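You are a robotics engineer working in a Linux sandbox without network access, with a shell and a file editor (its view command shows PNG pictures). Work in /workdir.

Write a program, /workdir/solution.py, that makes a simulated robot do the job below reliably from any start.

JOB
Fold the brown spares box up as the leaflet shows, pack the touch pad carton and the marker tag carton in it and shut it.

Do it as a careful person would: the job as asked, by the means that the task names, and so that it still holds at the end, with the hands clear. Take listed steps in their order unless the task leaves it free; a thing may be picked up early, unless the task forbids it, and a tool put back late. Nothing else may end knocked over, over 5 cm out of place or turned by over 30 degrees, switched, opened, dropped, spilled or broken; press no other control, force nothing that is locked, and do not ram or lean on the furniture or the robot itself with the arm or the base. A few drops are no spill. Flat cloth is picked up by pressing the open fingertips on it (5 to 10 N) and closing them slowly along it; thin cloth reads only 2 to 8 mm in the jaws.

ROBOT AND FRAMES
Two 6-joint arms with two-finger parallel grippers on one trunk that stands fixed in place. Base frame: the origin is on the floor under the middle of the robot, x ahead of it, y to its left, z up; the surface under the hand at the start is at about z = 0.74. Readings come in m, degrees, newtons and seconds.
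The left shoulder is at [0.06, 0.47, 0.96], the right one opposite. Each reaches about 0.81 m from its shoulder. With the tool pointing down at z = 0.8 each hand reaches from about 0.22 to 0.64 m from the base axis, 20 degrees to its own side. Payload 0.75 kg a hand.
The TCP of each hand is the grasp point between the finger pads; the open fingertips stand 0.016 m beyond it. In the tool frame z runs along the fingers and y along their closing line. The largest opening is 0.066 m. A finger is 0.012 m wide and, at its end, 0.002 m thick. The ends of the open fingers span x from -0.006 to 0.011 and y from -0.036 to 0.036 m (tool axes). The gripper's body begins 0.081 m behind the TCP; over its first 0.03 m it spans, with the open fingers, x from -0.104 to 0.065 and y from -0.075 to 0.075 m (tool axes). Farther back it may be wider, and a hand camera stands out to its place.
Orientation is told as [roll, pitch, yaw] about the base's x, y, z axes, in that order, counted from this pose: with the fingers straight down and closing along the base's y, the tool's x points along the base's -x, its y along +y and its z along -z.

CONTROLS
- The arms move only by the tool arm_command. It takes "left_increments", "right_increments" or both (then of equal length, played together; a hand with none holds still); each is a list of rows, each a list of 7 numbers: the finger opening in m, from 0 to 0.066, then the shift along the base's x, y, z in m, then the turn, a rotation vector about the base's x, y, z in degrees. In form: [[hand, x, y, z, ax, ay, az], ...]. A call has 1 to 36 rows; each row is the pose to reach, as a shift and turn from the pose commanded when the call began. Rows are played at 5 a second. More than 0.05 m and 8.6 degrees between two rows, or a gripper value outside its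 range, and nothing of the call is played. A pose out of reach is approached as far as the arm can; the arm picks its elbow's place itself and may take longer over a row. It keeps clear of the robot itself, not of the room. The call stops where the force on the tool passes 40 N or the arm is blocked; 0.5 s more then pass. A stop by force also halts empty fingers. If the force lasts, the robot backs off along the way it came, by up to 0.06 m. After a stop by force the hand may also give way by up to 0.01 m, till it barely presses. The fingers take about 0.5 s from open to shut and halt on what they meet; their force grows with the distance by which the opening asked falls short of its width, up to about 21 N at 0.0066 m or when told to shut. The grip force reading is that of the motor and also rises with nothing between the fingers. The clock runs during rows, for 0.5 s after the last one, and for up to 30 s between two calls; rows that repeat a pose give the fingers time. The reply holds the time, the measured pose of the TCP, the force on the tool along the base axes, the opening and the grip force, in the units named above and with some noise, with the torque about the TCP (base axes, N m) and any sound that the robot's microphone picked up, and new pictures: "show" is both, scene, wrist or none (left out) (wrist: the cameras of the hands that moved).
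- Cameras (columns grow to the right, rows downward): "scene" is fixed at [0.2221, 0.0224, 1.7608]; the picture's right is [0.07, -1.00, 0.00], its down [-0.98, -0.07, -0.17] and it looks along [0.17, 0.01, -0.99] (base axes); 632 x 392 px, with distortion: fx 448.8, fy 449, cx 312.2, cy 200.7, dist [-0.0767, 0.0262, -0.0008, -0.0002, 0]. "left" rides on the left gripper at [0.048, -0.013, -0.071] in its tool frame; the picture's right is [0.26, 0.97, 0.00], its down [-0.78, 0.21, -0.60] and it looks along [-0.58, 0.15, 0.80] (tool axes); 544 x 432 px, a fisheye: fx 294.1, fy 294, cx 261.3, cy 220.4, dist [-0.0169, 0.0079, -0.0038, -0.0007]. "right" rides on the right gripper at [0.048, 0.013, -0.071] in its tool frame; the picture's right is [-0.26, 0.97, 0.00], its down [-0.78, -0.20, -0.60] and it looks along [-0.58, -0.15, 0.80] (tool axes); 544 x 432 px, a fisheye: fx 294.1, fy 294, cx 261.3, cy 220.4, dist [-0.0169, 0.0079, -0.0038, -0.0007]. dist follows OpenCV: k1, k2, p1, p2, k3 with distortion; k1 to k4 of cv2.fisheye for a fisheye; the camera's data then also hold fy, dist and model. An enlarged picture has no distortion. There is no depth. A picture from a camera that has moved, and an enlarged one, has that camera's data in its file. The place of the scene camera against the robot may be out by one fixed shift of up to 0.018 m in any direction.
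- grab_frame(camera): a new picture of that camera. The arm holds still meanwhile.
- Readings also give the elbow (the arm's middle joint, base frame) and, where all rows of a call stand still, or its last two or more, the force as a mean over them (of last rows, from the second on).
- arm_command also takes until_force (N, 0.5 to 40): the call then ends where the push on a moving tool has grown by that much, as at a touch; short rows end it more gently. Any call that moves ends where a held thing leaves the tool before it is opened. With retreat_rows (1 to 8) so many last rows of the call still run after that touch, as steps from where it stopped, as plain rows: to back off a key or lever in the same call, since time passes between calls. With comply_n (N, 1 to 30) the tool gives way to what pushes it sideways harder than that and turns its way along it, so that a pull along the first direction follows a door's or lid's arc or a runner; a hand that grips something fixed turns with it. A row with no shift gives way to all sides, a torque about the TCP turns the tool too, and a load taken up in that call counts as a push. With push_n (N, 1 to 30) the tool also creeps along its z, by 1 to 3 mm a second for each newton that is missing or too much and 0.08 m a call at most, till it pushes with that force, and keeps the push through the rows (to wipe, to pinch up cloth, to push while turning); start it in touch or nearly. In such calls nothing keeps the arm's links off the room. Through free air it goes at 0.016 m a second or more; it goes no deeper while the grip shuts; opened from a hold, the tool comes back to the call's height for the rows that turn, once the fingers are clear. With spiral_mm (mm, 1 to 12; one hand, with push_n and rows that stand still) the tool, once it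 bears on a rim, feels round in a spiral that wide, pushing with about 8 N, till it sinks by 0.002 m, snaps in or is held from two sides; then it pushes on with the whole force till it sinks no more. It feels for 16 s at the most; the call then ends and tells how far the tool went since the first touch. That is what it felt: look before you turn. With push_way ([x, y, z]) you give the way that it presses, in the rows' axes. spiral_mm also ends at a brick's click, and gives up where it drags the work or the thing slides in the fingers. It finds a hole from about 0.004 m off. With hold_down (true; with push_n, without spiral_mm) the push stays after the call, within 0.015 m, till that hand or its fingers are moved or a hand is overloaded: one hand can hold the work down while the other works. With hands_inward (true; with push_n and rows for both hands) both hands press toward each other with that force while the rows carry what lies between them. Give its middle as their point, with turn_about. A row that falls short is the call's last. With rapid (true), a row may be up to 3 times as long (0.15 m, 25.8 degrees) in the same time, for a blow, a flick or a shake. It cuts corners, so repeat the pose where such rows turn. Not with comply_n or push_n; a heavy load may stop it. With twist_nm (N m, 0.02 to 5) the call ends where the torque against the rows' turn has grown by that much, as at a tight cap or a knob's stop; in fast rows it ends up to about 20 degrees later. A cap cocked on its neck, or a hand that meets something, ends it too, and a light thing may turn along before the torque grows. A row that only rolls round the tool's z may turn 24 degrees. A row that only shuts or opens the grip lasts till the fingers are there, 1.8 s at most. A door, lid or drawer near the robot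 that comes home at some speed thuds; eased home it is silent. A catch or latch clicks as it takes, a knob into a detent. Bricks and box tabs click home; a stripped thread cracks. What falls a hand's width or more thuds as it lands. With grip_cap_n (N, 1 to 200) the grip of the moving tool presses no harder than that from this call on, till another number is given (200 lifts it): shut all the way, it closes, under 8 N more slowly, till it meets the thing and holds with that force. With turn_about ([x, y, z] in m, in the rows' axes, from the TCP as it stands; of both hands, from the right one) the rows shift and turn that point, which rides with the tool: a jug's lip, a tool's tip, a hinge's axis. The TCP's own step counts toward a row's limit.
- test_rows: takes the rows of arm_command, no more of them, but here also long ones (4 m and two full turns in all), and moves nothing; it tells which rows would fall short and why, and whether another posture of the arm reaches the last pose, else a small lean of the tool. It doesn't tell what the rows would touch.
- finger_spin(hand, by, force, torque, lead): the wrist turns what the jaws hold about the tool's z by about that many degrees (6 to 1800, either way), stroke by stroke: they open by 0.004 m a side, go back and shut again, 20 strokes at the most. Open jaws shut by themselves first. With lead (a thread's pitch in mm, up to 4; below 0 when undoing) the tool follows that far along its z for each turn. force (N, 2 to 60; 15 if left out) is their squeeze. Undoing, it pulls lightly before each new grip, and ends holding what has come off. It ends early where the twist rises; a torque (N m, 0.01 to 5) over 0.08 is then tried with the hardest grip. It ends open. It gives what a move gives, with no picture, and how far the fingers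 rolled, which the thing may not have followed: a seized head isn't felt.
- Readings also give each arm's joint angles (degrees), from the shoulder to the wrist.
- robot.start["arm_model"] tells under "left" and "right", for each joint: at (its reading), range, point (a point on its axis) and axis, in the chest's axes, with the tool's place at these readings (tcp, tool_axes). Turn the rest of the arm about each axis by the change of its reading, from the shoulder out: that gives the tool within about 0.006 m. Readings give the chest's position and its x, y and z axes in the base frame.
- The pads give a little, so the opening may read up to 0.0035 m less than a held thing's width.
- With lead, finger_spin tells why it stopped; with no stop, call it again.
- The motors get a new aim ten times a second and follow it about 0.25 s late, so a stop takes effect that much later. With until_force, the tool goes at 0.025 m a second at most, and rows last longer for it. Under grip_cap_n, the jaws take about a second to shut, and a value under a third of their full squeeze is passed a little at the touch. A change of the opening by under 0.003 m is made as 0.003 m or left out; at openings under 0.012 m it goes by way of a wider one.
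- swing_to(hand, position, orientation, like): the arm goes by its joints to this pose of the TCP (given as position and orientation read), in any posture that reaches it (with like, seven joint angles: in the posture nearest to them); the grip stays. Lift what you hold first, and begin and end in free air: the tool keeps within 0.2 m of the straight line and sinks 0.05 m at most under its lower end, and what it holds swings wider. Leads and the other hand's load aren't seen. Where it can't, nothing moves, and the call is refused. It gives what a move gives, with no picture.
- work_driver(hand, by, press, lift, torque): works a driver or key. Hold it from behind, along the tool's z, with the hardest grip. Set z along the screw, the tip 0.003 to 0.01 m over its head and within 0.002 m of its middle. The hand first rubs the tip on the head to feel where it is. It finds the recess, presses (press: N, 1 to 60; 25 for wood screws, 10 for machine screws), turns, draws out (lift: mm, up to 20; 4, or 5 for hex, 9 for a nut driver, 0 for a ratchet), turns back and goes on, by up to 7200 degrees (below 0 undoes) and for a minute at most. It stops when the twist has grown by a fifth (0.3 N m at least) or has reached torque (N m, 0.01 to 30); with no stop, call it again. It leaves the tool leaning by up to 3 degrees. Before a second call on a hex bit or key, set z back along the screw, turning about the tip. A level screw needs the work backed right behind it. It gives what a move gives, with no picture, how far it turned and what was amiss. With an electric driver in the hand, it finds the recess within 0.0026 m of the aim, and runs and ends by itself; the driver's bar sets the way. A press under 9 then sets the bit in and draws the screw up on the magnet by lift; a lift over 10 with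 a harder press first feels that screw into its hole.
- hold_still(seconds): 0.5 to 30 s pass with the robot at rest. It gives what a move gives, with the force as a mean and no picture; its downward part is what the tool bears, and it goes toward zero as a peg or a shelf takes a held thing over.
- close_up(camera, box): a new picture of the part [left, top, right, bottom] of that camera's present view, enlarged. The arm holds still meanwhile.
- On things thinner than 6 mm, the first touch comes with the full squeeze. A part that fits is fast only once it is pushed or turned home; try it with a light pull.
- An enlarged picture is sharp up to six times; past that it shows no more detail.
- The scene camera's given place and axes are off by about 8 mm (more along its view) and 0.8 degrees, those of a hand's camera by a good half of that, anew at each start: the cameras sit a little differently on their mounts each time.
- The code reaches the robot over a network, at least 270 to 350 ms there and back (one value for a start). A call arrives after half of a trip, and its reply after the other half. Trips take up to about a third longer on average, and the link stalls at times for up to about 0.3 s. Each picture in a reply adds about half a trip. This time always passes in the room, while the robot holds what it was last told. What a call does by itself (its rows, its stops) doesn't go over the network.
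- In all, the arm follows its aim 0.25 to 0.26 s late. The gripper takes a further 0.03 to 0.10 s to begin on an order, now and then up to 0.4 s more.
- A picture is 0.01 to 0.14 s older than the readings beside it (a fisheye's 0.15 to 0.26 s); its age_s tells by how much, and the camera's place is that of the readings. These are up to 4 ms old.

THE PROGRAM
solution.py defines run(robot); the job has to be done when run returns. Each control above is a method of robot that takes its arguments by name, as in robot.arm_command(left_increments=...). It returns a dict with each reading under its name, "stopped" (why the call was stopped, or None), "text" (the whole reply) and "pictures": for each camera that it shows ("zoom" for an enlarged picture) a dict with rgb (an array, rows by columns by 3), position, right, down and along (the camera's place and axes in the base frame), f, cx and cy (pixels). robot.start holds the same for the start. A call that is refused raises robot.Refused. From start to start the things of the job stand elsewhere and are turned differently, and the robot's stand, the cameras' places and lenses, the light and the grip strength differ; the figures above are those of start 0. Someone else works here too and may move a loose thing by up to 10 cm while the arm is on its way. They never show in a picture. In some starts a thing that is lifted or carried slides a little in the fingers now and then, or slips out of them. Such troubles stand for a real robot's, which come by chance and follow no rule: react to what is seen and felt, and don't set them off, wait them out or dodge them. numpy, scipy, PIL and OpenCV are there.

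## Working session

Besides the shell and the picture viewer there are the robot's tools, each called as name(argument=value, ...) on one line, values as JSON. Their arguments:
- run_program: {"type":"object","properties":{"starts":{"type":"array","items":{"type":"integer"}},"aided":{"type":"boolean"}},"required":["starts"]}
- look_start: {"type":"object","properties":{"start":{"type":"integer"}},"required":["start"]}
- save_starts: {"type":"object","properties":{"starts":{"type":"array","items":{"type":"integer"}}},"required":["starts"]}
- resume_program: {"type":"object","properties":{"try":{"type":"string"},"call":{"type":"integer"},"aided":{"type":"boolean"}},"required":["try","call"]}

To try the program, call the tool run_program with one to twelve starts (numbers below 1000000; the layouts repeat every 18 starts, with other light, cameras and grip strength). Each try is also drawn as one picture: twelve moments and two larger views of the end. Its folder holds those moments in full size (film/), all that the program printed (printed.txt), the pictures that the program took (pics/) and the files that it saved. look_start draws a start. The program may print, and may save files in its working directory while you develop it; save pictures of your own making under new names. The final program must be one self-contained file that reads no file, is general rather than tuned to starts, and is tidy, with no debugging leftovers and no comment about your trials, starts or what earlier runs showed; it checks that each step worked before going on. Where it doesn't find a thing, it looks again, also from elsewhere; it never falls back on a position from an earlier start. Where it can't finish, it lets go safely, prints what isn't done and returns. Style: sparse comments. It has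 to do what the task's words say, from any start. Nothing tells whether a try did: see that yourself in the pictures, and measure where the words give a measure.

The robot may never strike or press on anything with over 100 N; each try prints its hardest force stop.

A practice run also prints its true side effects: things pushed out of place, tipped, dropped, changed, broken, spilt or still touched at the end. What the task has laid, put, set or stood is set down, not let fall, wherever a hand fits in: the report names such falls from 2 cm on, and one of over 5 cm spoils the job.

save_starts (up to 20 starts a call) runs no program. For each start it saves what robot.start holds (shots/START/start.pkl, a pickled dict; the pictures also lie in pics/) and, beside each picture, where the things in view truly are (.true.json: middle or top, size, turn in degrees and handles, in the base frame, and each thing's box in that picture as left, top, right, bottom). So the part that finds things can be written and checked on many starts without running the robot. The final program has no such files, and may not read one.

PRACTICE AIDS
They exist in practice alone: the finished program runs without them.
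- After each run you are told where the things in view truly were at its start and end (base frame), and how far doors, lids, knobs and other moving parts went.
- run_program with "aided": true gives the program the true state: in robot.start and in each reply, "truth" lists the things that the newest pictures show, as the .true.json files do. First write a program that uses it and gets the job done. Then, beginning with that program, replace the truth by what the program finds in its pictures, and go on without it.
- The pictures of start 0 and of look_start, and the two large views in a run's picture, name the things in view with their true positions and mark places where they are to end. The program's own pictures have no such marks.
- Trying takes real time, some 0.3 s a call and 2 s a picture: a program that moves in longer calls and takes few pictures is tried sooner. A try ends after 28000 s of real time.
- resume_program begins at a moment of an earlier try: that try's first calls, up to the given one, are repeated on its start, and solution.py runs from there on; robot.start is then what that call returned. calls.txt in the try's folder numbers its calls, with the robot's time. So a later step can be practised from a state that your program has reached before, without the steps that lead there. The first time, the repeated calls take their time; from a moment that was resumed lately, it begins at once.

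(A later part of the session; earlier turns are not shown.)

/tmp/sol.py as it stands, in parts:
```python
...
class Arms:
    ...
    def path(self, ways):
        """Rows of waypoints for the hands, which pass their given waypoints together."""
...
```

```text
truly, at the end (base frame, m): brown spares box middle [0.397, 0.04, 0.741], turned 1.0 degrees; brown spares box inside top [0.397, 0.042, 0.743], turned 1.0 degrees; tennis ball middle [0.348, -0.36, 0.777], turned -57.0 degrees; brown spares box wall top middle [0.399, -0.048, 0.79], turned to 82.5 degrees (shut 90.0, open 0.0); brown spares box front wall middle [0.399, -0.051, 0.766], turned to 89.5 degrees (shut 90.0, open 0.0); brown spares box lid flap middle [0.399, -0.04, 0.771], turned to 87.5 degrees (shut 90.0, open 0.0); brown spares box inner wall middle [0.399, -0.044, 0.767], turned to 96.6 degrees (shut 90.0, open 0.0); small black dish middle [0.348, -0.36, 0.75], turned -57.0 degrees; brown spares box lid middle [0.397, 0.047, 0.79], turned to 92.1 degrees (shut 90.0, open 0.0); brown spares box left lid wing middle [0.315, 0.042, 0.771], turned to 90.7 degrees (shut 90.0, open 0.0); brown spares box left side middle [0.31, 0.039, 0.766], turned to 89.5 degrees (shut 90.0, open 0.0); brown spares box right lid wing middle [0.478, 0.046, 0.771], turned to 91.1 degrees (shut 90.0, open 0.0); brown spares box right side middle [0.484, 0.042, 0.766], turned to 89.1 degrees (shut 90.0, open 0.0); brown spares box back wall middle [0.395, 0.133, 0.766], turned to 87.6 degrees (shut 90.0, open 0.0)
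truly, parts that move: brown spares box left back ear turns from 90 (shut) to 0 (open) degrees: 0 at the start, -43.5 to 162 on the way, 91.7 at the end; brown spares box left side turns from 90 (shut) to 0 (open) degrees: 0 at the start, 0 to 150.6 on the way, 89.5 at the end; brown spares box back wall turns from 90 (shut) to 0 (open) degrees: -0 at the start, -2.3 to 90.7 on the way, 87.6 at the end; brown spares box left lid wing turns from 90 (shut) to 0 (open) degrees: 0 at the start, 0 to 152.1 on the way, 90.7 at the end; brown spares box lid turns from 90 (shut) to 0 (open) degrees: 0 at the start, -5.5 to 92.1 on the way, 92.1 at the end; brown spares box left front ear turns from 90 (shut) to 0 (open) degrees: -0 at the start, -43.5 to 154.2 on the way, 89.6 at the end; brown spares box front wall turns from 90 (shut) to 0 (open) degrees: -0 at the start, -0 to 90.6 on the way, 89.5 at the end; brown spares box right back ear turns from 90 (shut) to 0 (open) degrees: 0 at the start, -26.2 to 157.1 on the way, 91.7 at the end
The box is folded, packed and shut.
```

View /workdir/runs/084_start211/film.png

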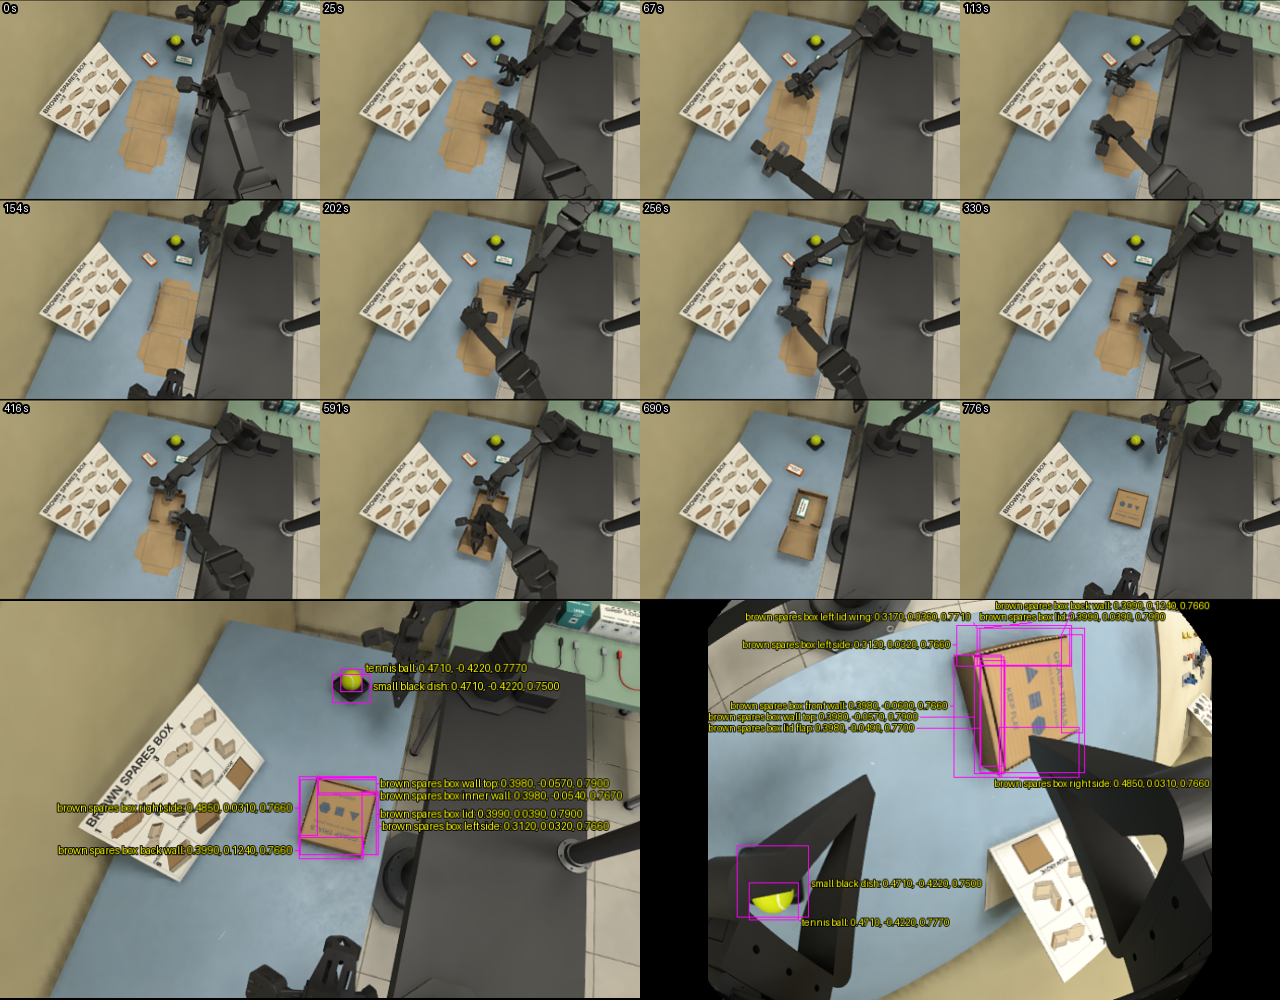

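```bash
cd /workdir; ls runs/084_start211 runs/084_start211/film; ls runs/084_start211/pics | tail -50 | tr '\n' ' '; echo; tail -45 runs/084_start211/calls.txt | cut -c1-260; cat runs/084_start211/printed.txt
```

```text
runs/084_start211:
calls.txt
film
film.png
pics
printed.txt
solution.py

runs/084_start211/film:
00_0s.png
01_25s.png
02_67s.png
03_113s.png
04_154s.png
05_202s.png
06_256s.png
07_330s.png
08_416s.png
09_591s.png
10_690s.png
11_776s.png
192_zoom.json 192_zoom.png 194_scene.json 194_scene.png 195_zoom.json 195_zoom.png 196_right.json 196_right.png 197_right.json 197_right.png 198_left.json 198_left.png 198_right.json 198_right.png 200_left.json 200_left.png 200_right.json 200_right.png 203_zoom.json 203_zoom.png 206_scene.json 206_scene.png 207_zoom.json 207_zoom.png 208_right.json 208_right.png 209_right.json 209_right.png 210_left.json 210_left.png 210_right.json 210_right.png 213_left.json 213_left.png 213_right.json 213_right.png 215_zoom.json 215_zoom.png 216_left.json 216_left.png 216_right.json 216_right.png 220_zoom.json 220_zoom.png 229_left.json 229_left.png 229_right.json 229_right.png 230_zoom.json 230_zoom.png 
143 611.7 s arm_command
144 612.0 s grab_frame
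145 612.6 s close_up
146 621.3 s arm_command
147 626.2 s arm_command
148 633.8 s arm_command
149 638.6 s arm_command
150 641.9 s arm_command
151 646.6 s arm_command
152 647.4 s close_up
153 653.4 s arm_command
154 653.8 s grab_frame
155 654.4 s close_up
156 664.5 s arm_command
157 669.5 s arm_command
158 675.5 s arm_command
159 678.7 s arm_command
160 681.4 s arm_command
161 682.9 s swing_to
162 684.0 s swing_to
163 684.4 s close_up
164 690.1 s arm_command
165 690.5 s grab_frame
166 691.0 s close_up
167 701.3 s arm_command
168 706.5 s arm_command
169 714.6 s arm_command
170 719.5 s arm_command
171 723.6 s arm_command
172 728.4 s arm_command
173 729.2 s close_up
174 734.8 s arm_command
175 739.2 s arm_command
176 744.5 s arm_command
177 748.6 s arm_command
178 749.0 s close_up
179 755.5 s arm_command
180 758.0 s arm_command
181 760.4 s arm_command
182 763.7 s arm_command
183 766.8 s arm_command
184 770.1 s arm_command
185 771.8 s arm_command
186 774.9 s arm_command
187 775.6 s close_up
Looking again, since stopped in row 17 (right hand): the held thing left the tool; the commanded pose is now the measured one.
The box is folded, packed and shut.
```

```bash
cd /workdir; rm -f v/a.png; cat > /tmp/s.py <<'E'
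import glob,sys
from PIL import Image,ImageDraw
runs=sorted(glob.glob(f'runs/{sys.argv[1]}_start*'))
W,H=300,190
S=Image.new('RGB',(W*6,H*((len(runs)+2)//3)))
for i,r in enumerate(runs):
    z=sorted(glob.glob(r+'/pics/*_zoom.png'))
    for k,f in enumerate((z[-3],z[-1])):
        im=Image.open(f).convert('RGB'); im.thumbnail((W,H)); ImageDraw.Draw(im).text((3,3),r[-3:],fill='yellow')
        S.paste(im,((i%3*2+k)*W,i//3*H))
S.save('v/a.png')
E
python /tmp/s.py 084
```

```text
(no output)
```

View /workdir/v/a.png

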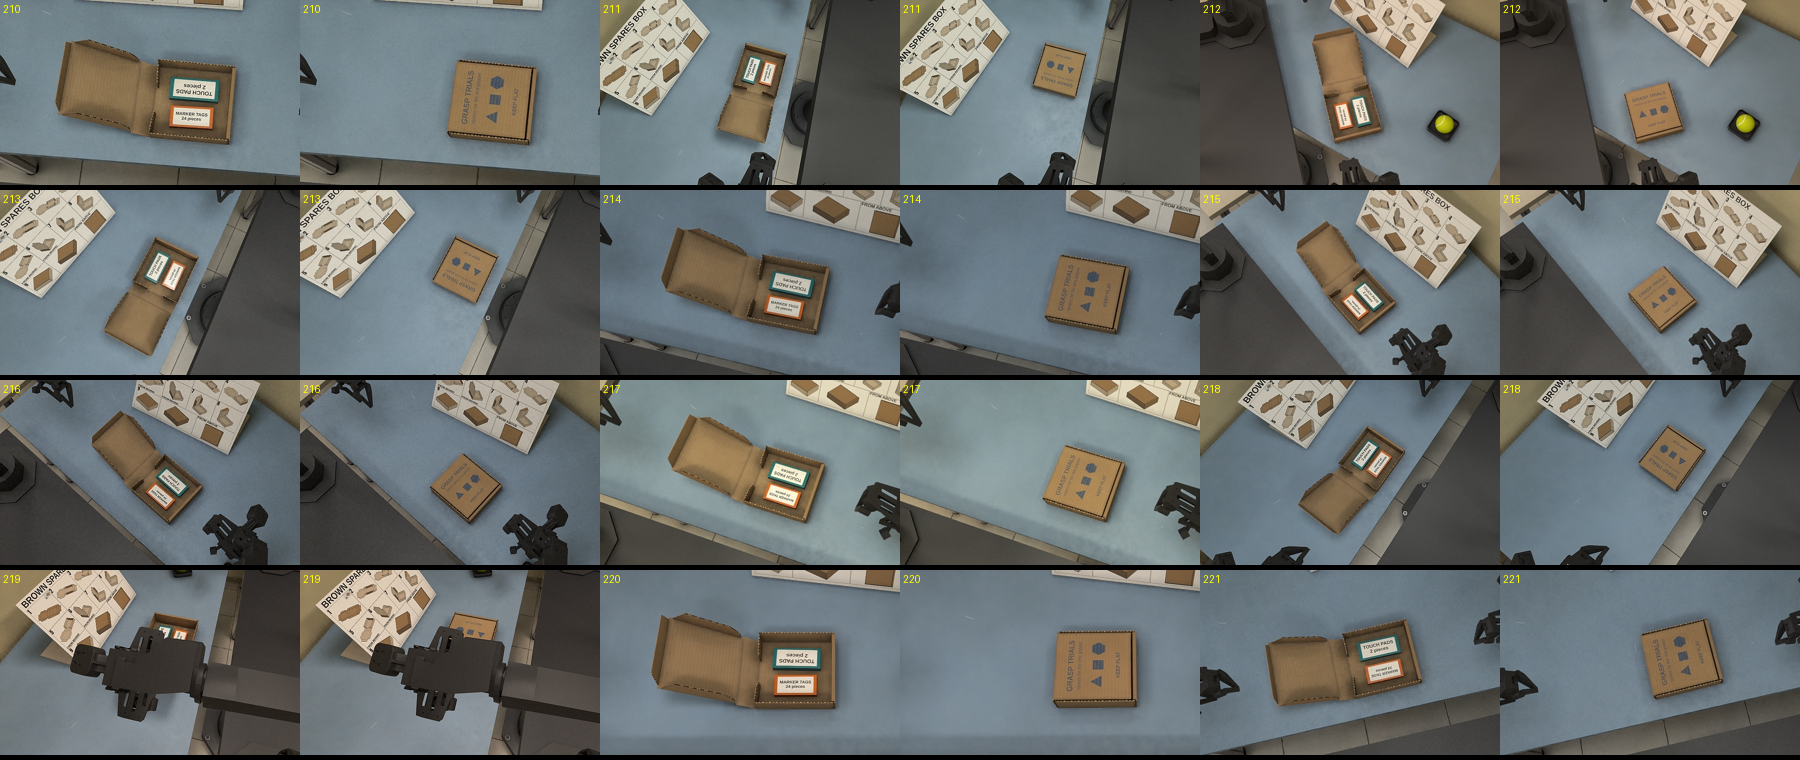

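```bash
cd /workdir; rm -f v/a.png; cat > /tmp/s2.py <<'E'
import glob,os
from PIL import Image,ImageDraw
fs=sorted(glob.glob('runs/084_start219/pics/*.png'))
print([os.path.basename(f) for f in fs[-14:]])
g=sorted(glob.glob('runs/084_start213/pics/*.png'))
print([os.path.basename(f) for f in g[-55:]])
sel=[f for f in fs[-10:] if 'zoom' not in f][:4]+[f for f in g[-50:] if 'left' not in f][:26]
W,H=300,238
S=Image.new('RGB',(W*6,H*5))
for i,f in enumerate(sel[:30]):
    im=Image.open(f).convert('RGB'); im.thumbnail((W,H)); ImageDraw.Draw(im).text((3,3),f[14:17]+' '+os.path.basename(f),fill='yellow'); S.paste(im,(i%6*W,i//6*H))
S.save('v/a.png')
E
python /tmp/s2.py
```

```text
['204_zoom.png', '205_right.png', '206_right.png', '207_left.png', '207_right.png', '210_left.png', '210_right.png', '212_zoom.png', '213_left.png', '213_right.png', '217_zoom.png', '226_left.png', '226_right.png', '227_zoom.png']
['165_left.png', '165_right.png', '166_zoom.png', '167_left.png', '167_right.png', '174_left.png', '174_right.png', '175_zoom.png', '176_left.png', '176_right.png', '184_left.png', '184_right.png', '185_zoom.png', '186_left.png', '186_right.png', '192_left.png', '192_right.png', '193_zoom.png', '195_scene.png', '196_zoom.png', '197_right.png', '198_right.png', '200_left.png', '200_right.png', '204_left.png', '204_right.png', '205_zoom.png', '207_scene.png', '208_zoom.png', '209_right.png', '210_right.png', '211_left.png', '211_right.png', '213_left.png', '213_right.png', '216_zoom.png', '217_right.png', '222_left.png', '222_right.png', '223_zoom.png', '225_scene.png', '226_zoom.png', '227_right.png', '228_right.png', '229_left.png', '229_right.png', '232_left.png', '232_right.png', '233_zoom.png', '235_left.png', '235_right.png', '239_zoom.png', '248_left.png', '248_right.png',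 '249_zoom.png']
```

View /workdir/v/a.png

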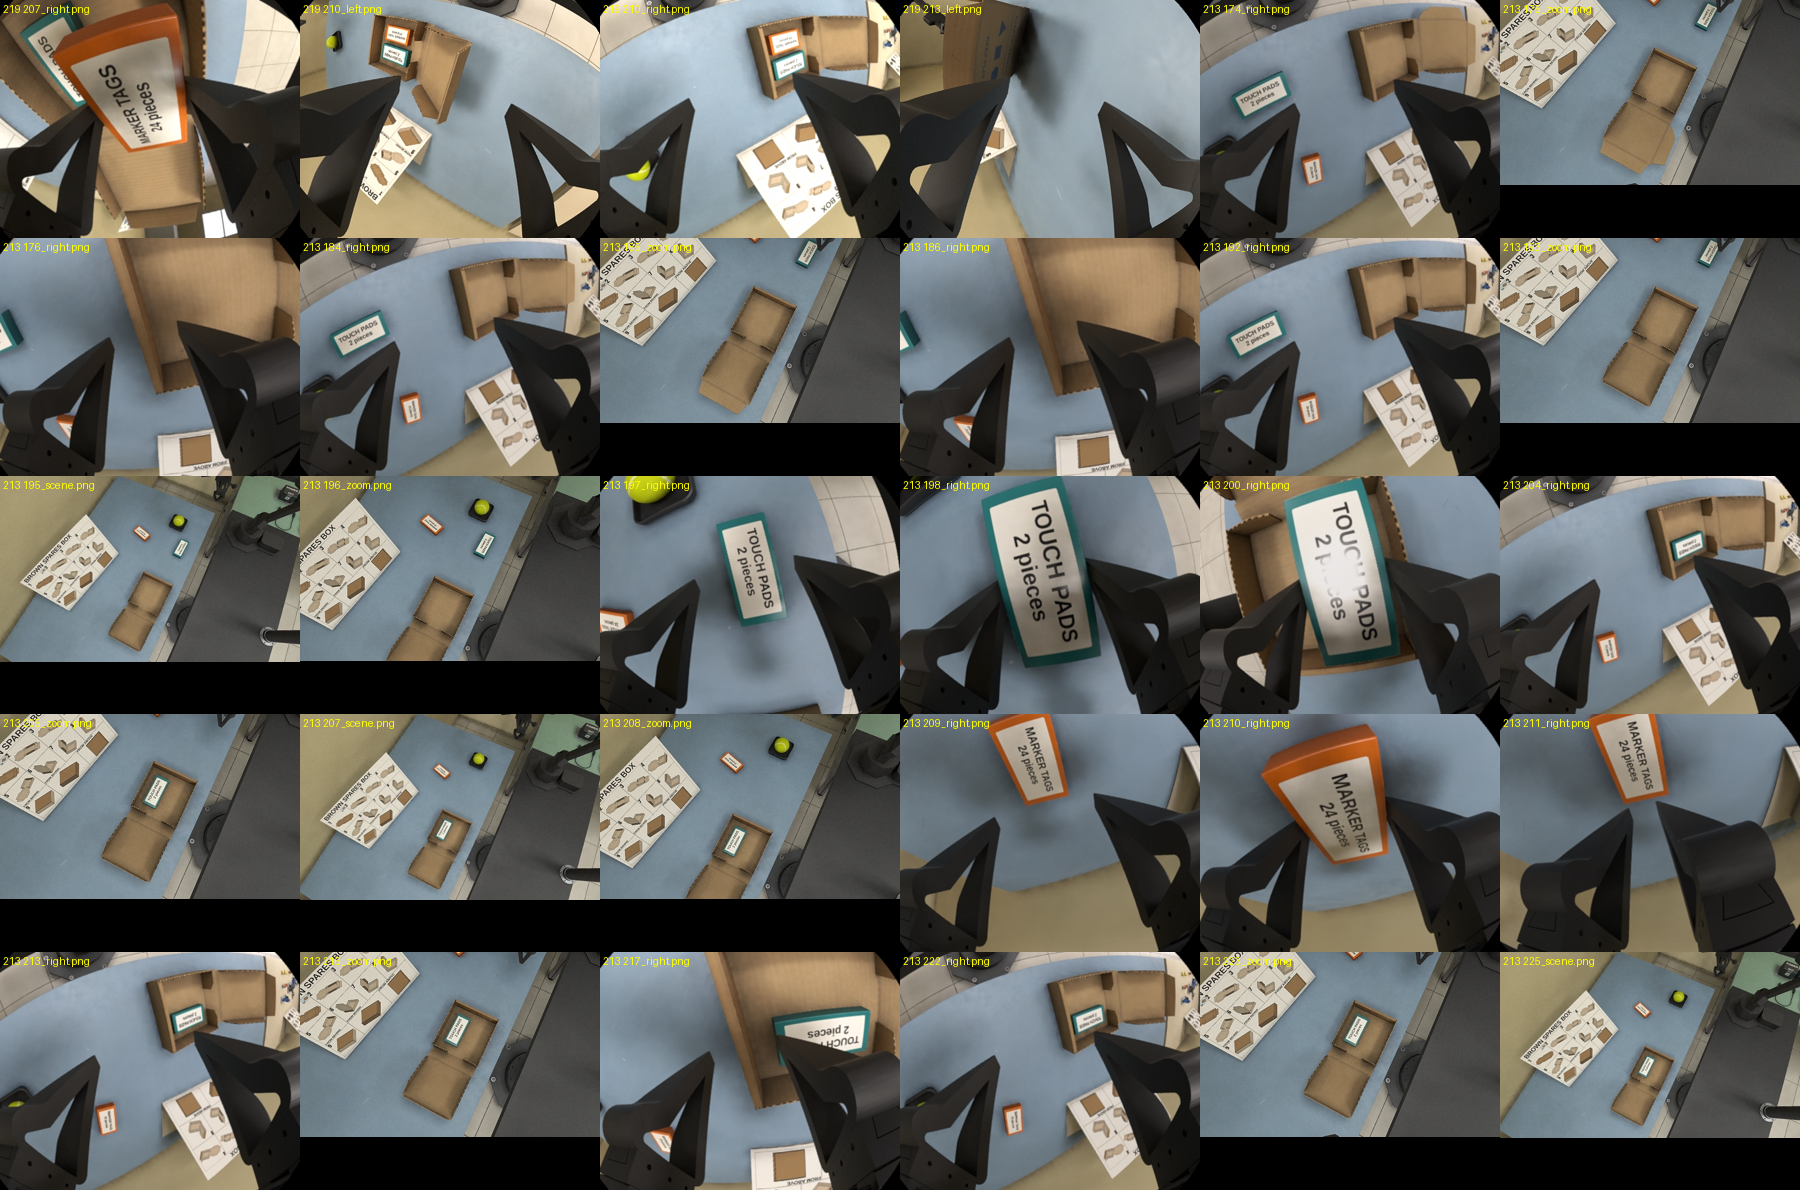

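run_program(starts=[222,223,224,225,226,227,240,241,242,243,244,248])

```text
start 222: the program ran to its end; ended at 746 s after 181 calls; force stops 0; side effects: none; picture: runs/085_start222/film.png
truly, at the start (base frame, m): brown spares box middle [0.402, 0.001, 0.741], turned -6.0 degrees; touch pad carton middle [0.426, -0.28, 0.749], turned 4.0 degrees; brown spares box inside top [0.402, 0.002, 0.743], turned -6.0 degrees; marker tag carton middle [0.544, -0.3, 0.749], turned 107.0 degrees; brown spares box left side middle [0.292, 0.012, 0.741], turned to 0.0 degrees (shut 90.0, open 0.0); brown spares box back wall middle [0.414, 0.116, 0.741], turned to -0.0 degrees (shut 90.0, open 0.0); brown spares box left back ear middle [0.304, 0.127, 0.741], turned to 0.0 degrees (shut 90.0, open 0.0); brown spares box front wall middle [0.39, -0.115, 0.741], turned to -0.0 degrees (shut 90.0, open 0.0); brown spares box left front ear middle [0.28, -0.105, 0.741], turned to -0.0 degrees (shut 90.0, open 0.0); brown spares box right side middle [0.512, -0.011, 0.741], turned to 0.0 degrees (shut 90.0, open 0.0); tennis ball middle [0.47, -0.424, 0.777], turned -85.0 degrees; brown spares box wall top middle [0.387, -0.142, 0.741], turned to -0.0 degrees (shut 90.0, open 0.0); brown spares box right back ear middle [0.524, 0.104, 0.741], turned to 0.0 degrees (shut 90.0, open 0.0); brown spares box inner wall middle [0.384, -0.169, 0.741], turned to 0.0 degrees (shut 90.0, open 0.0); brown spares box lid middle [0.425, 0.226, 0.741], turned to 0.0 degrees (shut 90.0, open 0.0); brown spares box left lid wing middle [0.325, 0.239, 0.741], turned to 0.0 degrees (shut 90.0, open 0.0)
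truly, at the end (base frame, m): brown spares box middle [0.402, 0.033, 0.741], turned 2.0 degrees; brown spares box wall top middle [0.405, -0.055, 0.79], turned to 81.3 degrees (shut 90.0, open 0.0); brown spares box front wall middle [0.405, -0.059, 0.766], turned to 89.5 degrees (shut 90.0, open 0.0); brown spares box lid flap middle [0.405, -0.047, 0.771], turned to 87.2 degrees (shut 90.0, open 0.0); brown spares box inner wall middle [0.405, -0.052, 0.767], turned to 97.7 degrees (shut 90.0, open 0.0); tennis ball middle [0.47, -0.424, 0.777], turned -85.0 degrees; brown spares box lid middle [0.402, 0.04, 0.79], turned to 92.4 degrees (shut 90.0, open 0.0); brown spares box left lid wing middle [0.32, 0.034, 0.771], turned to 91.3 degrees (shut 90.0, open 0.0); brown spares box left side middle [0.315, 0.03, 0.766], turned to 89.5 degrees (shut 90.0, open 0.0); small black dish middle [0.47, -0.424, 0.75], turned -85.0 degrees; brown spares box right side middle [0.489, 0.036, 0.766], turned to 89.9 degrees (shut 90.0, open 0.0); brown spares box back wall middle [0.399, 0.126, 0.766], turned to 87.3 degrees (shut 90.0, open 0.0)
truly, parts that move: brown spares box left side turns from 90 (shut) to 0 (open) degrees: 0 at the start, 0 to 146.8 on the way, 89.5 at the end; brown spares box back wall turns from 90 (shut) to 0 (open) degrees: -0 at the start, -2.3 to 90.6 on the way, 87.3 at the end; brown spares box left back ear turns from 90 (shut) to 0 (open) degrees: 0 at the start, -28 to 157.3 on the way, 89.4 at the end; brown spares box front wall turns from 90 (shut) to 0 (open) degrees: -0 at the start, -0 to 90.6 on the way, 89.5 at the end; brown spares box left front ear turns from 90 (shut) to 0 (open) degrees: -0 at the start, -28 to 153.8 on the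 way, 89.6 at the end; brown spares box right side turns from 90 (shut) to 0 (open) degrees: 0 at the start, 0 to 155.8 on the way, 89.9 at the end; brown spares box wall top turns from 90 (shut) to 0 (open) degrees: -0 at the start, -0 to 97.5 on the way, 81.3 at the end; brown spares box right back ear turns from 90 (shut) to 0 (open) degrees: 0 at the start, -61.6 to 158.8 on the way, 89.4 at the end
The box is folded, packed and shut.

start 223: the program ran to its end; ended at 758 s after 184 calls; force stops 0; side effects: none; picture: runs/085_start223/film.png
truly, at the start (base frame, m): brown spares box middle [0.479, 0.037, 0.741], turned -5.0 degrees; touch pad carton middle [0.389, -0.313, 0.749], turned -165.0 degrees; brown spares box inside top [0.48, 0.039, 0.743], turned -5.0 degrees; marker tag carton middle [0.63, -0.271, 0.749], turned 64.0 degrees; brown spares box left side middle [0.369, 0.048, 0.741], turned to 0.0 degrees (shut 90.0, open 0.0); brown spares box left back ear middle [0.381, 0.163, 0.741], turned to 0.0 degrees (shut 90.0, open 0.0); brown spares box left front ear middle [0.358, -0.069, 0.741], turned to -0.0 degrees (shut 90.0, open 0.0); brown spares box back wall middle [0.491, 0.153, 0.741], turned to -0.0 degrees (shut 90.0, open 0.0); brown spares box left lid wing middle [0.401, 0.276, 0.741], turned to 0.0 degrees (shut 90.0, open 0.0); brown spares box front wall middle [0.468, -0.078, 0.741], turned to -0.0 degrees (shut 90.0, open 0.0); brown spares box wall top middle [0.466, -0.105, 0.741], turned to -0.0 degrees (shut 90.0, open 0.0); brown spares box inner wall middle [0.463, -0.132, 0.741], turned to 0.0 degrees (shut 90.0, open 0.0); brown spares box lid middle [0.501, 0.263, 0.741], turned to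 0.0 degrees (shut 90.0, open 0.0)
truly, at the end (base frame, m): brown spares box middle [0.406, 0.044, 0.741], turned 1.0 degrees; brown spares box inside top [0.405, 0.045, 0.743], turned 1.0 degrees; brown spares box wall top middle [0.407, -0.045, 0.79], turned to 84.6 degrees (shut 90.0, open 0.0); brown spares box front wall middle [0.407, -0.048, 0.766], turned to 89.5 degrees (shut 90.0, open 0.0); brown spares box lid flap middle [0.407, -0.037, 0.77], turned to 85.8 degrees (shut 90.0, open 0.0); brown spares box inner wall middle [0.407, -0.041, 0.766], turned to 95.7 degrees (shut 90.0, open 0.0); brown spares box lid middle [0.405, 0.051, 0.789], turned to 92.6 degrees (shut 90.0, open 0.0); brown spares box left lid wing middle [0.323, 0.046, 0.771], turned to 89.7 degrees (shut 90.0, open 0.0); brown spares box left side middle [0.319, 0.042, 0.766], turned to 89.6 degrees (shut 90.0, open 0.0); tennis ball middle [0.569, -0.391, 0.777], turned -105.0 degrees; brown spares box right lid wing middle [0.487, 0.049, 0.771], turned to 90.7 degrees (shut 90.0, open 0.0); brown spares box right side middle [0.492, 0.045, 0.766], turned to 89.2 degrees (shut 90.0, open 0.0); small black dish middle [0.569, -0.391, 0.75], turned -105.0 degrees; brown spares box back wall middle [0.404, 0.136, 0.766], turned to 87.4 degrees (shut 90.0, open 0.0)
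truly, parts that move: brown spares box left side turns from 90 (shut) to 0 (open) degrees: 0 at the start, 0 to 148.2 on the way, 89.6 at the end; brown spares box left back ear turns from 90 (shut) to 0 (open) degrees: 0 at the start, -34.1 to 162.6 on the way, 89.4 at the end; brown spares box left front ear turns from 90 (shut) to 0 (open) degrees: -0 at the start, -34.2 to 151.6 on the way, 89.6 at the end; brown spares box back wall turns from 90 (shut) to 0 (open) degrees: -0 at the start, -2.3 to 90.7 on the way, 87.4 at the end; brown spares box left lid wing turns from 90 (shut) to 0 (open) degrees: 0 at the start, 0 to 150.8 on the way, 89.7 at the end; brown spares box front wall turns from 90 (shut) to 0 (open) degrees: -0 at the start, -0 to 90.6 on the way, 89.5 at the end; brown spares box wall top turns from 90 (shut) to 0 (open) degrees: -0 at the start, -0 to 98.3 on the way, 84.6 at the end; brown spares box inner wall turns from 90 (shut) to 0 (open) degrees: 0 at the start, 0 to 107.5 on the way, 95.7 at the end
The box is folded, packed and shut.

start 224: the program ran to its end; ended at 764 s after 181 calls; force stops 0; side effects: none; picture: runs/085_start224/film.png
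truly, at the start (base frame, m): brown spares box middle [0.314, 0.04, 0.741], turned 1.0 degrees; touch pad carton middle [0.368, -0.255, 0.749], turned -76.0 degrees; brown spares box inside top [0.314, 0.041, 0.743], turned 1.0 degrees; marker tag carton middle [0.571, -0.255, 0.749], turned 141.0 degrees; brown spares box right side middle [0.424, 0.041, 0.741], turned to 0.0 degrees (shut 90.0, open 0.0); brown spares box front wall middle [0.315, -0.076, 0.741], turned to -0.0 degrees (shut 90.0, open 0.0); brown spares box right front ear middle [0.426, -0.076, 0.741], turned to -0.0 degrees (shut 90.0, open 0.0); brown spares box wall top middle [0.315, -0.104, 0.741], turned to -0.0 degrees (shut 90.0, open 0.0); tennis ball middle [0.37, -0.425, 0.777], turned -100.0 degrees; brown spares box inner wall middle [0.316, -0.131, 0.741], turned to 0.0 degrees (shut 90.0, open 0.0); brown spares box back wall middle [0.312, 0.155, 0.741], turned to -0.0 degrees (shut 90.0, open 0.0); brown spares box left side middle [0.203, 0.038, 0.741], turned to 0.0 degrees (shut 90.0, open 0.0); brown spares box right back ear middle [0.422, 0.156, 0.741], turned to 0.0 degrees (shut 90.0, open 0.0); brown spares box left front ear middle [0.205, -0.079, 0.741], turned to -0.0 degrees (shut 90.0, open 0.0); small black dish middle [0.37, -0.425, 0.75], turned -100.0 degrees; brown spares box left back ear middle [0.202, 0.153, 0.741], turned to 0.0 degrees (shut 90.0, open 0.0)
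truly, at the end (base frame, m): brown spares box middle [0.399, 0.032, 0.741], turned 1.0 degrees; brown spares box wall top middle [0.4, -0.056, 0.79], turned to 81.9 degrees (shut 90.0, open 0.0); brown spares box front wall middle [0.4, -0.06, 0.766], turned to 89.5 degrees (shut 90.0, open 0.0); brown spares box inner wall middle [0.4, -0.053, 0.767], turned to 97.1 degrees (shut 90.0, open 0.0); brown spares box lid flap middle [0.4, -0.048, 0.77], turned to 87.1 degrees (shut 90.0, open 0.0); tennis ball middle [0.37, -0.425, 0.777], turned -100.0 degrees; small black dish middle [0.37, -0.425, 0.75], turned -100.0 degrees; brown spares box lid middle [0.398, 0.039, 0.789], turned to 92.5 degrees (shut 90.0, open 0.0); brown spares box left lid wing middle [0.317, 0.035, 0.771], turned to 91.0 degrees (shut 90.0, open 0.0); brown spares box left side middle [0.312, 0.031, 0.766], turned to 89.3 degrees (shut 90.0, open 0.0); brown spares box right lid wing middle [0.48, 0.037, 0.771], turned to 91.3 degrees (shut 90.0, open 0.0); brown spares box right side middle [0.485, 0.034, 0.766], turned to 89.2 degrees (shut 90.0, open 0.0); brown spares box back wall middle [0.397, 0.125, 0.766], turned to 87.5 degrees (shut 90.0, open 0.0)
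truly, parts that move: brown spares box right side turns from 90 (shut) to 0 (open) degrees: 0 at the start, 0 to 147.9 on the way, 89.2 at the end; brown spares box front wall turns from 90 (shut) to 0 (open) degrees: -0 at the start, -0 to 90.6 on the way, 89.5 at the end; brown spares box right front ear turns from 90 (shut) to 0 (open) degrees: -0 at the start, -32.7 to 155.7 on the way, 89.6 at the end; brown spares box wall top turns from 90 (shut) to 0 (open) degrees: -0 at the start, -0 to 97.6 on the way, 81.9 at the end; brown spares box inner wall turns from 90 (shut) to 0 (open) degrees: 0 at the start, 0 to 110.6 on the way, 97.1 at the end; brown spares box back wall turns from 90 (shut) to 0 (open) degrees: -0 at the start, -2.3 to 90.6 on the way, 87.5 at the end; brown spares box left side turns from 90 (shut) to 0 (open) degrees: 0 at the start, 0 to 148.9 on the way, 89.3 at the end; brown spares box right back ear turns from 90 (shut) to 0 (open) degrees: 0 at the start, -32.7 to 159.2 on the way, 89.7 at the end
The box is folded, packed and shut.

start 225: the program ran to its end; ended at 732 s after 176 calls; force stops 0; side effects: none; picture: runs/085_start225/film.png
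truly, at the start (base frame, m): brown spares box middle [0.418, -0.003, 0.741], turned 13.0 degrees; touch pad carton middle [0.392, -0.257, 0.749], turned -103.0 degrees; brown spares box inside top [0.418, -0.002, 0.743], turned 13.0 degrees; marker tag carton middle [0.532, -0.261, 0.749], turned 109.0 degrees; brown spares box left side middle [0.31, -0.028, 0.741], turned to 0.0 degrees (shut 90.0, open 0.0); brown spares box left back ear middle [0.285, 0.084, 0.741], turned to 0.0 degrees (shut 90.0, open 0.0); brown spares box back wall middle [0.392, 0.109, 0.741], turned to -0.0 degrees (shut 90.0, open 0.0); brown spares box left front ear middle [0.336, -0.142, 0.741], turned to -0.0 degrees (shut 90.0, open 0.0); brown spares box front wall middle [0.444, -0.116, 0.741], turned to -0.0 degrees (shut 90.0, open 0.0); brown spares box right side middle [0.526, 0.021, 0.741], turned to 0.0 degrees (shut 90.0, open 0.0); brown spares box wall top middle [0.45, -0.143, 0.741], turned to -0.0 degrees (shut 90.0, open 0.0); brown spares box right back ear middle [0.5, 0.133, 0.741], turned to 0.0 degrees (shut 90.0, open 0.0); brown spares box inner wall middle [0.456, -0.169, 0.741], turned to 0.0 degrees (shut 90.0, open 0.0); brown spares box left lid wing middle [0.269, 0.198, 0.741], turned to 0.0 degrees (shut 90.0, open 0.0); brown spares box lid middle [0.368, 0.217, 0.741], turned to 0.0 degrees (shut 90.0, open 0.0); brown spares box right front ear middle [0.552, -0.094, 0.741], turned to -0.0 degrees (shut 90.0, open 0.0)
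truly, at the end (base frame, m): brown spares box middle [0.408, 0.027, 0.741], turned 1.0 degrees; brown spares box wall top middle [0.411, -0.061, 0.79], turned to 82.9 degrees (shut 90.0, open 0.0); brown spares box front wall middle [0.411, -0.065, 0.766], turned to 89.4 degrees (shut 90.0, open 0.0); brown spares box lid flap middle [0.41, -0.053, 0.77], turned to 86.9 degrees (shut 90.0, open 0.0); brown spares box inner wall middle [0.41, -0.058, 0.767], turned to 96.3 degrees (shut 90.0, open 0.0); brown spares box lid middle [0.408, 0.034, 0.79], turned to 92.5 degrees (shut 90.0, open 0.0); tennis ball middle [0.459, -0.449, 0.777], turned -122.0 degrees; brown spares box left lid wing middle [0.327, 0.029, 0.771], turned to 91.8 degrees (shut 90.0, open 0.0); brown spares box left side middle [0.322, 0.025, 0.766], turned to 89.2 degrees (shut 90.0, open 0.0); small black dish middle [0.459, -0.449, 0.75], turned -122.0 degrees; brown spares box right lid wing middle [0.49, 0.033, 0.771], turned to 91.6 degrees (shut 90.0, open 0.0); brown spares box right side middle [0.495, 0.029, 0.766], turned to 89.2 degrees (shut 90.0, open 0.0); brown spares box back wall middle [0.406, 0.12, 0.766], turned to 87.4 degrees (shut 90.0, open 0.0)
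truly, parts that move: brown spares box left side turns from 90 (shut) to 0 (open) degrees: 0 at the start, 0 to 153.6 on the way, 89.2 at the end; brown spares box left back ear turns from 90 (shut) to 0 (open) degrees: 0 at the start, -54.5 to 154.9 on the way, 89.4 at the end; brown spares box back wall turns from 90 (shut) to 0 (open) degrees: -0 at the start, -2.3 to 90.6 on the way, 87.4 at the end; brown spares box left front ear turns from 90 (shut) to 0 (open) degrees: -0 at the start, -54.5 to 152 on the way, 89.6 at the end; brown spares box front wall turns from 90 (shut) to 0 (open) degrees: -0 at the start, -0 to 90.5 on the way, 89.4 at the end; brown spares box right side turns from 90 (shut) to 0 (open) degrees: 0 at the start, 0 to 146.8 on the way, 89.2 at the end; brown spares box wall top turns from 90 (shut) to 0 (open) degrees: -0 at the start, -0 to 98.3 on the way, 82.9 at the end; brown spares box right back ear turns from 90 (shut) to 0 (open) degrees: 0 at the start, -27.9 to 158 on the way, 89.6 at the end
The box is folded, packed and shut.

start 226: the program ran to its end; ended at 749 s after 180 calls; force stops 0; side effects: none; picture: runs/085_start226/film.png
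truly, at the start (base frame, m): brown spares box middle [0.469, 0.052, 0.741], turned -16.0 degrees; touch pad carton middle [0.338, -0.239, 0.749], turned 84.0 degrees; brown spares box inside top [0.47, 0.054, 0.743], turned -16.0 degrees; marker tag carton middle [0.617, -0.281, 0.749], turned -177.0 degrees; tennis ball middle [0.333, -0.346, 0.777], turned -83.0 degrees; brown spares box inner wall middle [0.423, -0.112, 0.741], turned to 0.0 degrees (shut 90.0, open 0.0); small black dish middle [0.333, -0.346, 0.75], turned -83.0 degrees; brown spares box wall top middle [0.431, -0.086, 0.741], turned to -0.0 degrees (shut 90.0, open 0.0); brown spares box left side middle [0.362, 0.082, 0.741], turned to 0.0 degrees (shut 90.0, open 0.0); brown spares box front wall middle [0.438, -0.059, 0.741], turned to -0.0 degrees (shut 90.0, open 0.0); brown spares box left front ear middle [0.331, -0.031, 0.741], turned to -0.0 degrees (shut 90.0, open 0.0); brown spares box left back ear middle [0.394, 0.193, 0.741], turned to 0.0 degrees (shut 90.0, open 0.0); brown spares box right front ear middle [0.544, -0.091, 0.741], turned to -0.0 degrees (shut 90.0, open 0.0); brown spares box back wall middle [0.5, 0.164, 0.741], turned to -0.0 degrees (shut 90.0, open 0.0); brown spares box left lid wing middle [0.434, 0.3, 0.741], turned to 0.0 degrees (shut 90.0, open 0.0); brown spares box lid middle [0.53, 0.27, 0.741], turned to 0.0 degrees (shut 90.0, open 0.0)
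truly, at the end (base frame, m): brown spares box middle [0.404, 0.044, 0.741], turned 0.0 degrees; brown spares box inside top [0.404, 0.046, 0.743], turned 0.0 degrees; tennis ball middle [0.333, -0.346, 0.777], turned -83.0 degrees; brown spares box wall top middle [0.404, -0.044, 0.79], turned to 81.2 degrees (shut 90.0, open 0.0); small black dish middle [0.333, -0.346, 0.75], turned -83.0 degrees; brown spares box front wall middle [0.404, -0.048, 0.766], turned to 89.5 degrees (shut 90.0, open 0.0); brown spares box inner wall middle [0.404, -0.04, 0.767], turned to 97.8 degrees (shut 90.0, open 0.0); brown spares box lid flap middle [0.404, -0.036, 0.77], turned to 87.1 degrees (shut 90.0, open 0.0); brown spares box lid middle [0.404, 0.051, 0.79], turned to 92.5 degrees (shut 90.0, open 0.0); brown spares box left lid wing middle [0.322, 0.048, 0.771], turned to 91.0 degrees (shut 90.0, open 0.0); brown spares box left side middle [0.317, 0.044, 0.766], turned to 89.6 degrees (shut 90.0, open 0.0); brown spares box right lid wing middle [0.486, 0.048, 0.771], turned to 90.3 degrees (shut 90.0, open 0.0); brown spares box right side middle [0.491, 0.044, 0.766], turned to 89.2 degrees (shut 90.0, open 0.0); brown spares box back wall middle [0.404, 0.137, 0.766], turned to 87.4 degrees (shut 90.0, open 0.0)
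truly, parts that move: brown spares box inner wall turns from 90 (shut) to 0 (open) degrees: 0 at the start, 0 to 110.8 on the way, 97.8 at the end; brown spares box wall top turns from 90 (shut) to 0 (open) degrees: -0 at the start, -0 to 98 on the way, 81.2 at the end; brown spares box left side turns from 90 (shut) to 0 (open) degrees: 0 at the start, 0 to 148.1 on the way, 89.6 at the end; brown spares box front wall turns from 90 (shut) to 0 (open) degrees: -0 at the start, -0 to 90.6 on the way, 89.5 at the end; brown spares box left front ear turns from 90 (shut) to 0 (open) degrees: -0 at the start, -33.7 to 152.4 on the way, 89.6 at the end; brown spares box left back ear turns from 90 (shut) to 0 (open) degrees: 0 at the start, -33.7 to 158.7 on the way, 89.5 at the end; brown spares box right front ear turns from 90 (shut) to 0 (open) degrees: -0 at the start, -33.2 to 156.5 on the way, 89.6 at the end; brown spares box back wall turns from 90 (shut) to 0 (open) degrees: -0 at the start, -2.3 to 90.6 on the way, 87.4 at the end
The box is folded, packed and shut.

start 227: the program ran to its end; ended at 776 s after 187 calls; force stops 0; side effects: none; picture: runs/085_start227/film.png
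truly, at the start (base frame, m): brown spares box middle [0.439, 0.011, 0.741], turned -11.0 degrees; touch pad carton middle [0.407, -0.317, 0.749], turned 138.0 degrees; brown spares box inside top [0.439, 0.012, 0.743], turned -11.0 degrees; marker tag carton middle [0.516, -0.28, 0.749], turned 10.0 degrees; brown spares box left side middle [0.33, 0.031, 0.741], turned to 0.0 degrees (shut 90.0, open 0.0); brown spares box left front ear middle [0.308, -0.084, 0.741], turned to -0.0 degrees (shut 90.0, open 0.0); brown spares box front wall middle [0.417, -0.103, 0.741], turned to -0.0 degrees (shut 90.0, open 0.0); brown spares box wall top middle [0.412, -0.13, 0.741], turned to -0.0 degrees (shut 90.0, open 0.0); brown spares box left back ear middle [0.351, 0.144, 0.741], turned to 0.0 degrees (shut 90.0, open 0.0); brown spares box inner wall middle [0.407, -0.156, 0.741], turned to 0.0 degrees (shut 90.0, open 0.0); brown spares box back wall middle [0.46, 0.125, 0.741], turned to -0.0 degrees (shut 90.0, open 0.0); brown spares box right side middle [0.547, -0.01, 0.741], turned to 0.0 degrees (shut 90.0, open 0.0); brown spares box right front ear middle [0.525, -0.125, 0.741], turned to -0.0 degrees (shut 90.0, open 0.0); brown spares box right back ear middle [0.569, 0.103, 0.741], turned to 0.0 degrees (shut 90.0, open 0.0); brown spares box left lid wing middle [0.382, 0.255, 0.741], turned to 0.0 degrees (shut 90.0, open 0.0); brown spares box lid middle [0.481, 0.233, 0.741], turned to 0.0 degrees (shut 90.0, open 0.0)
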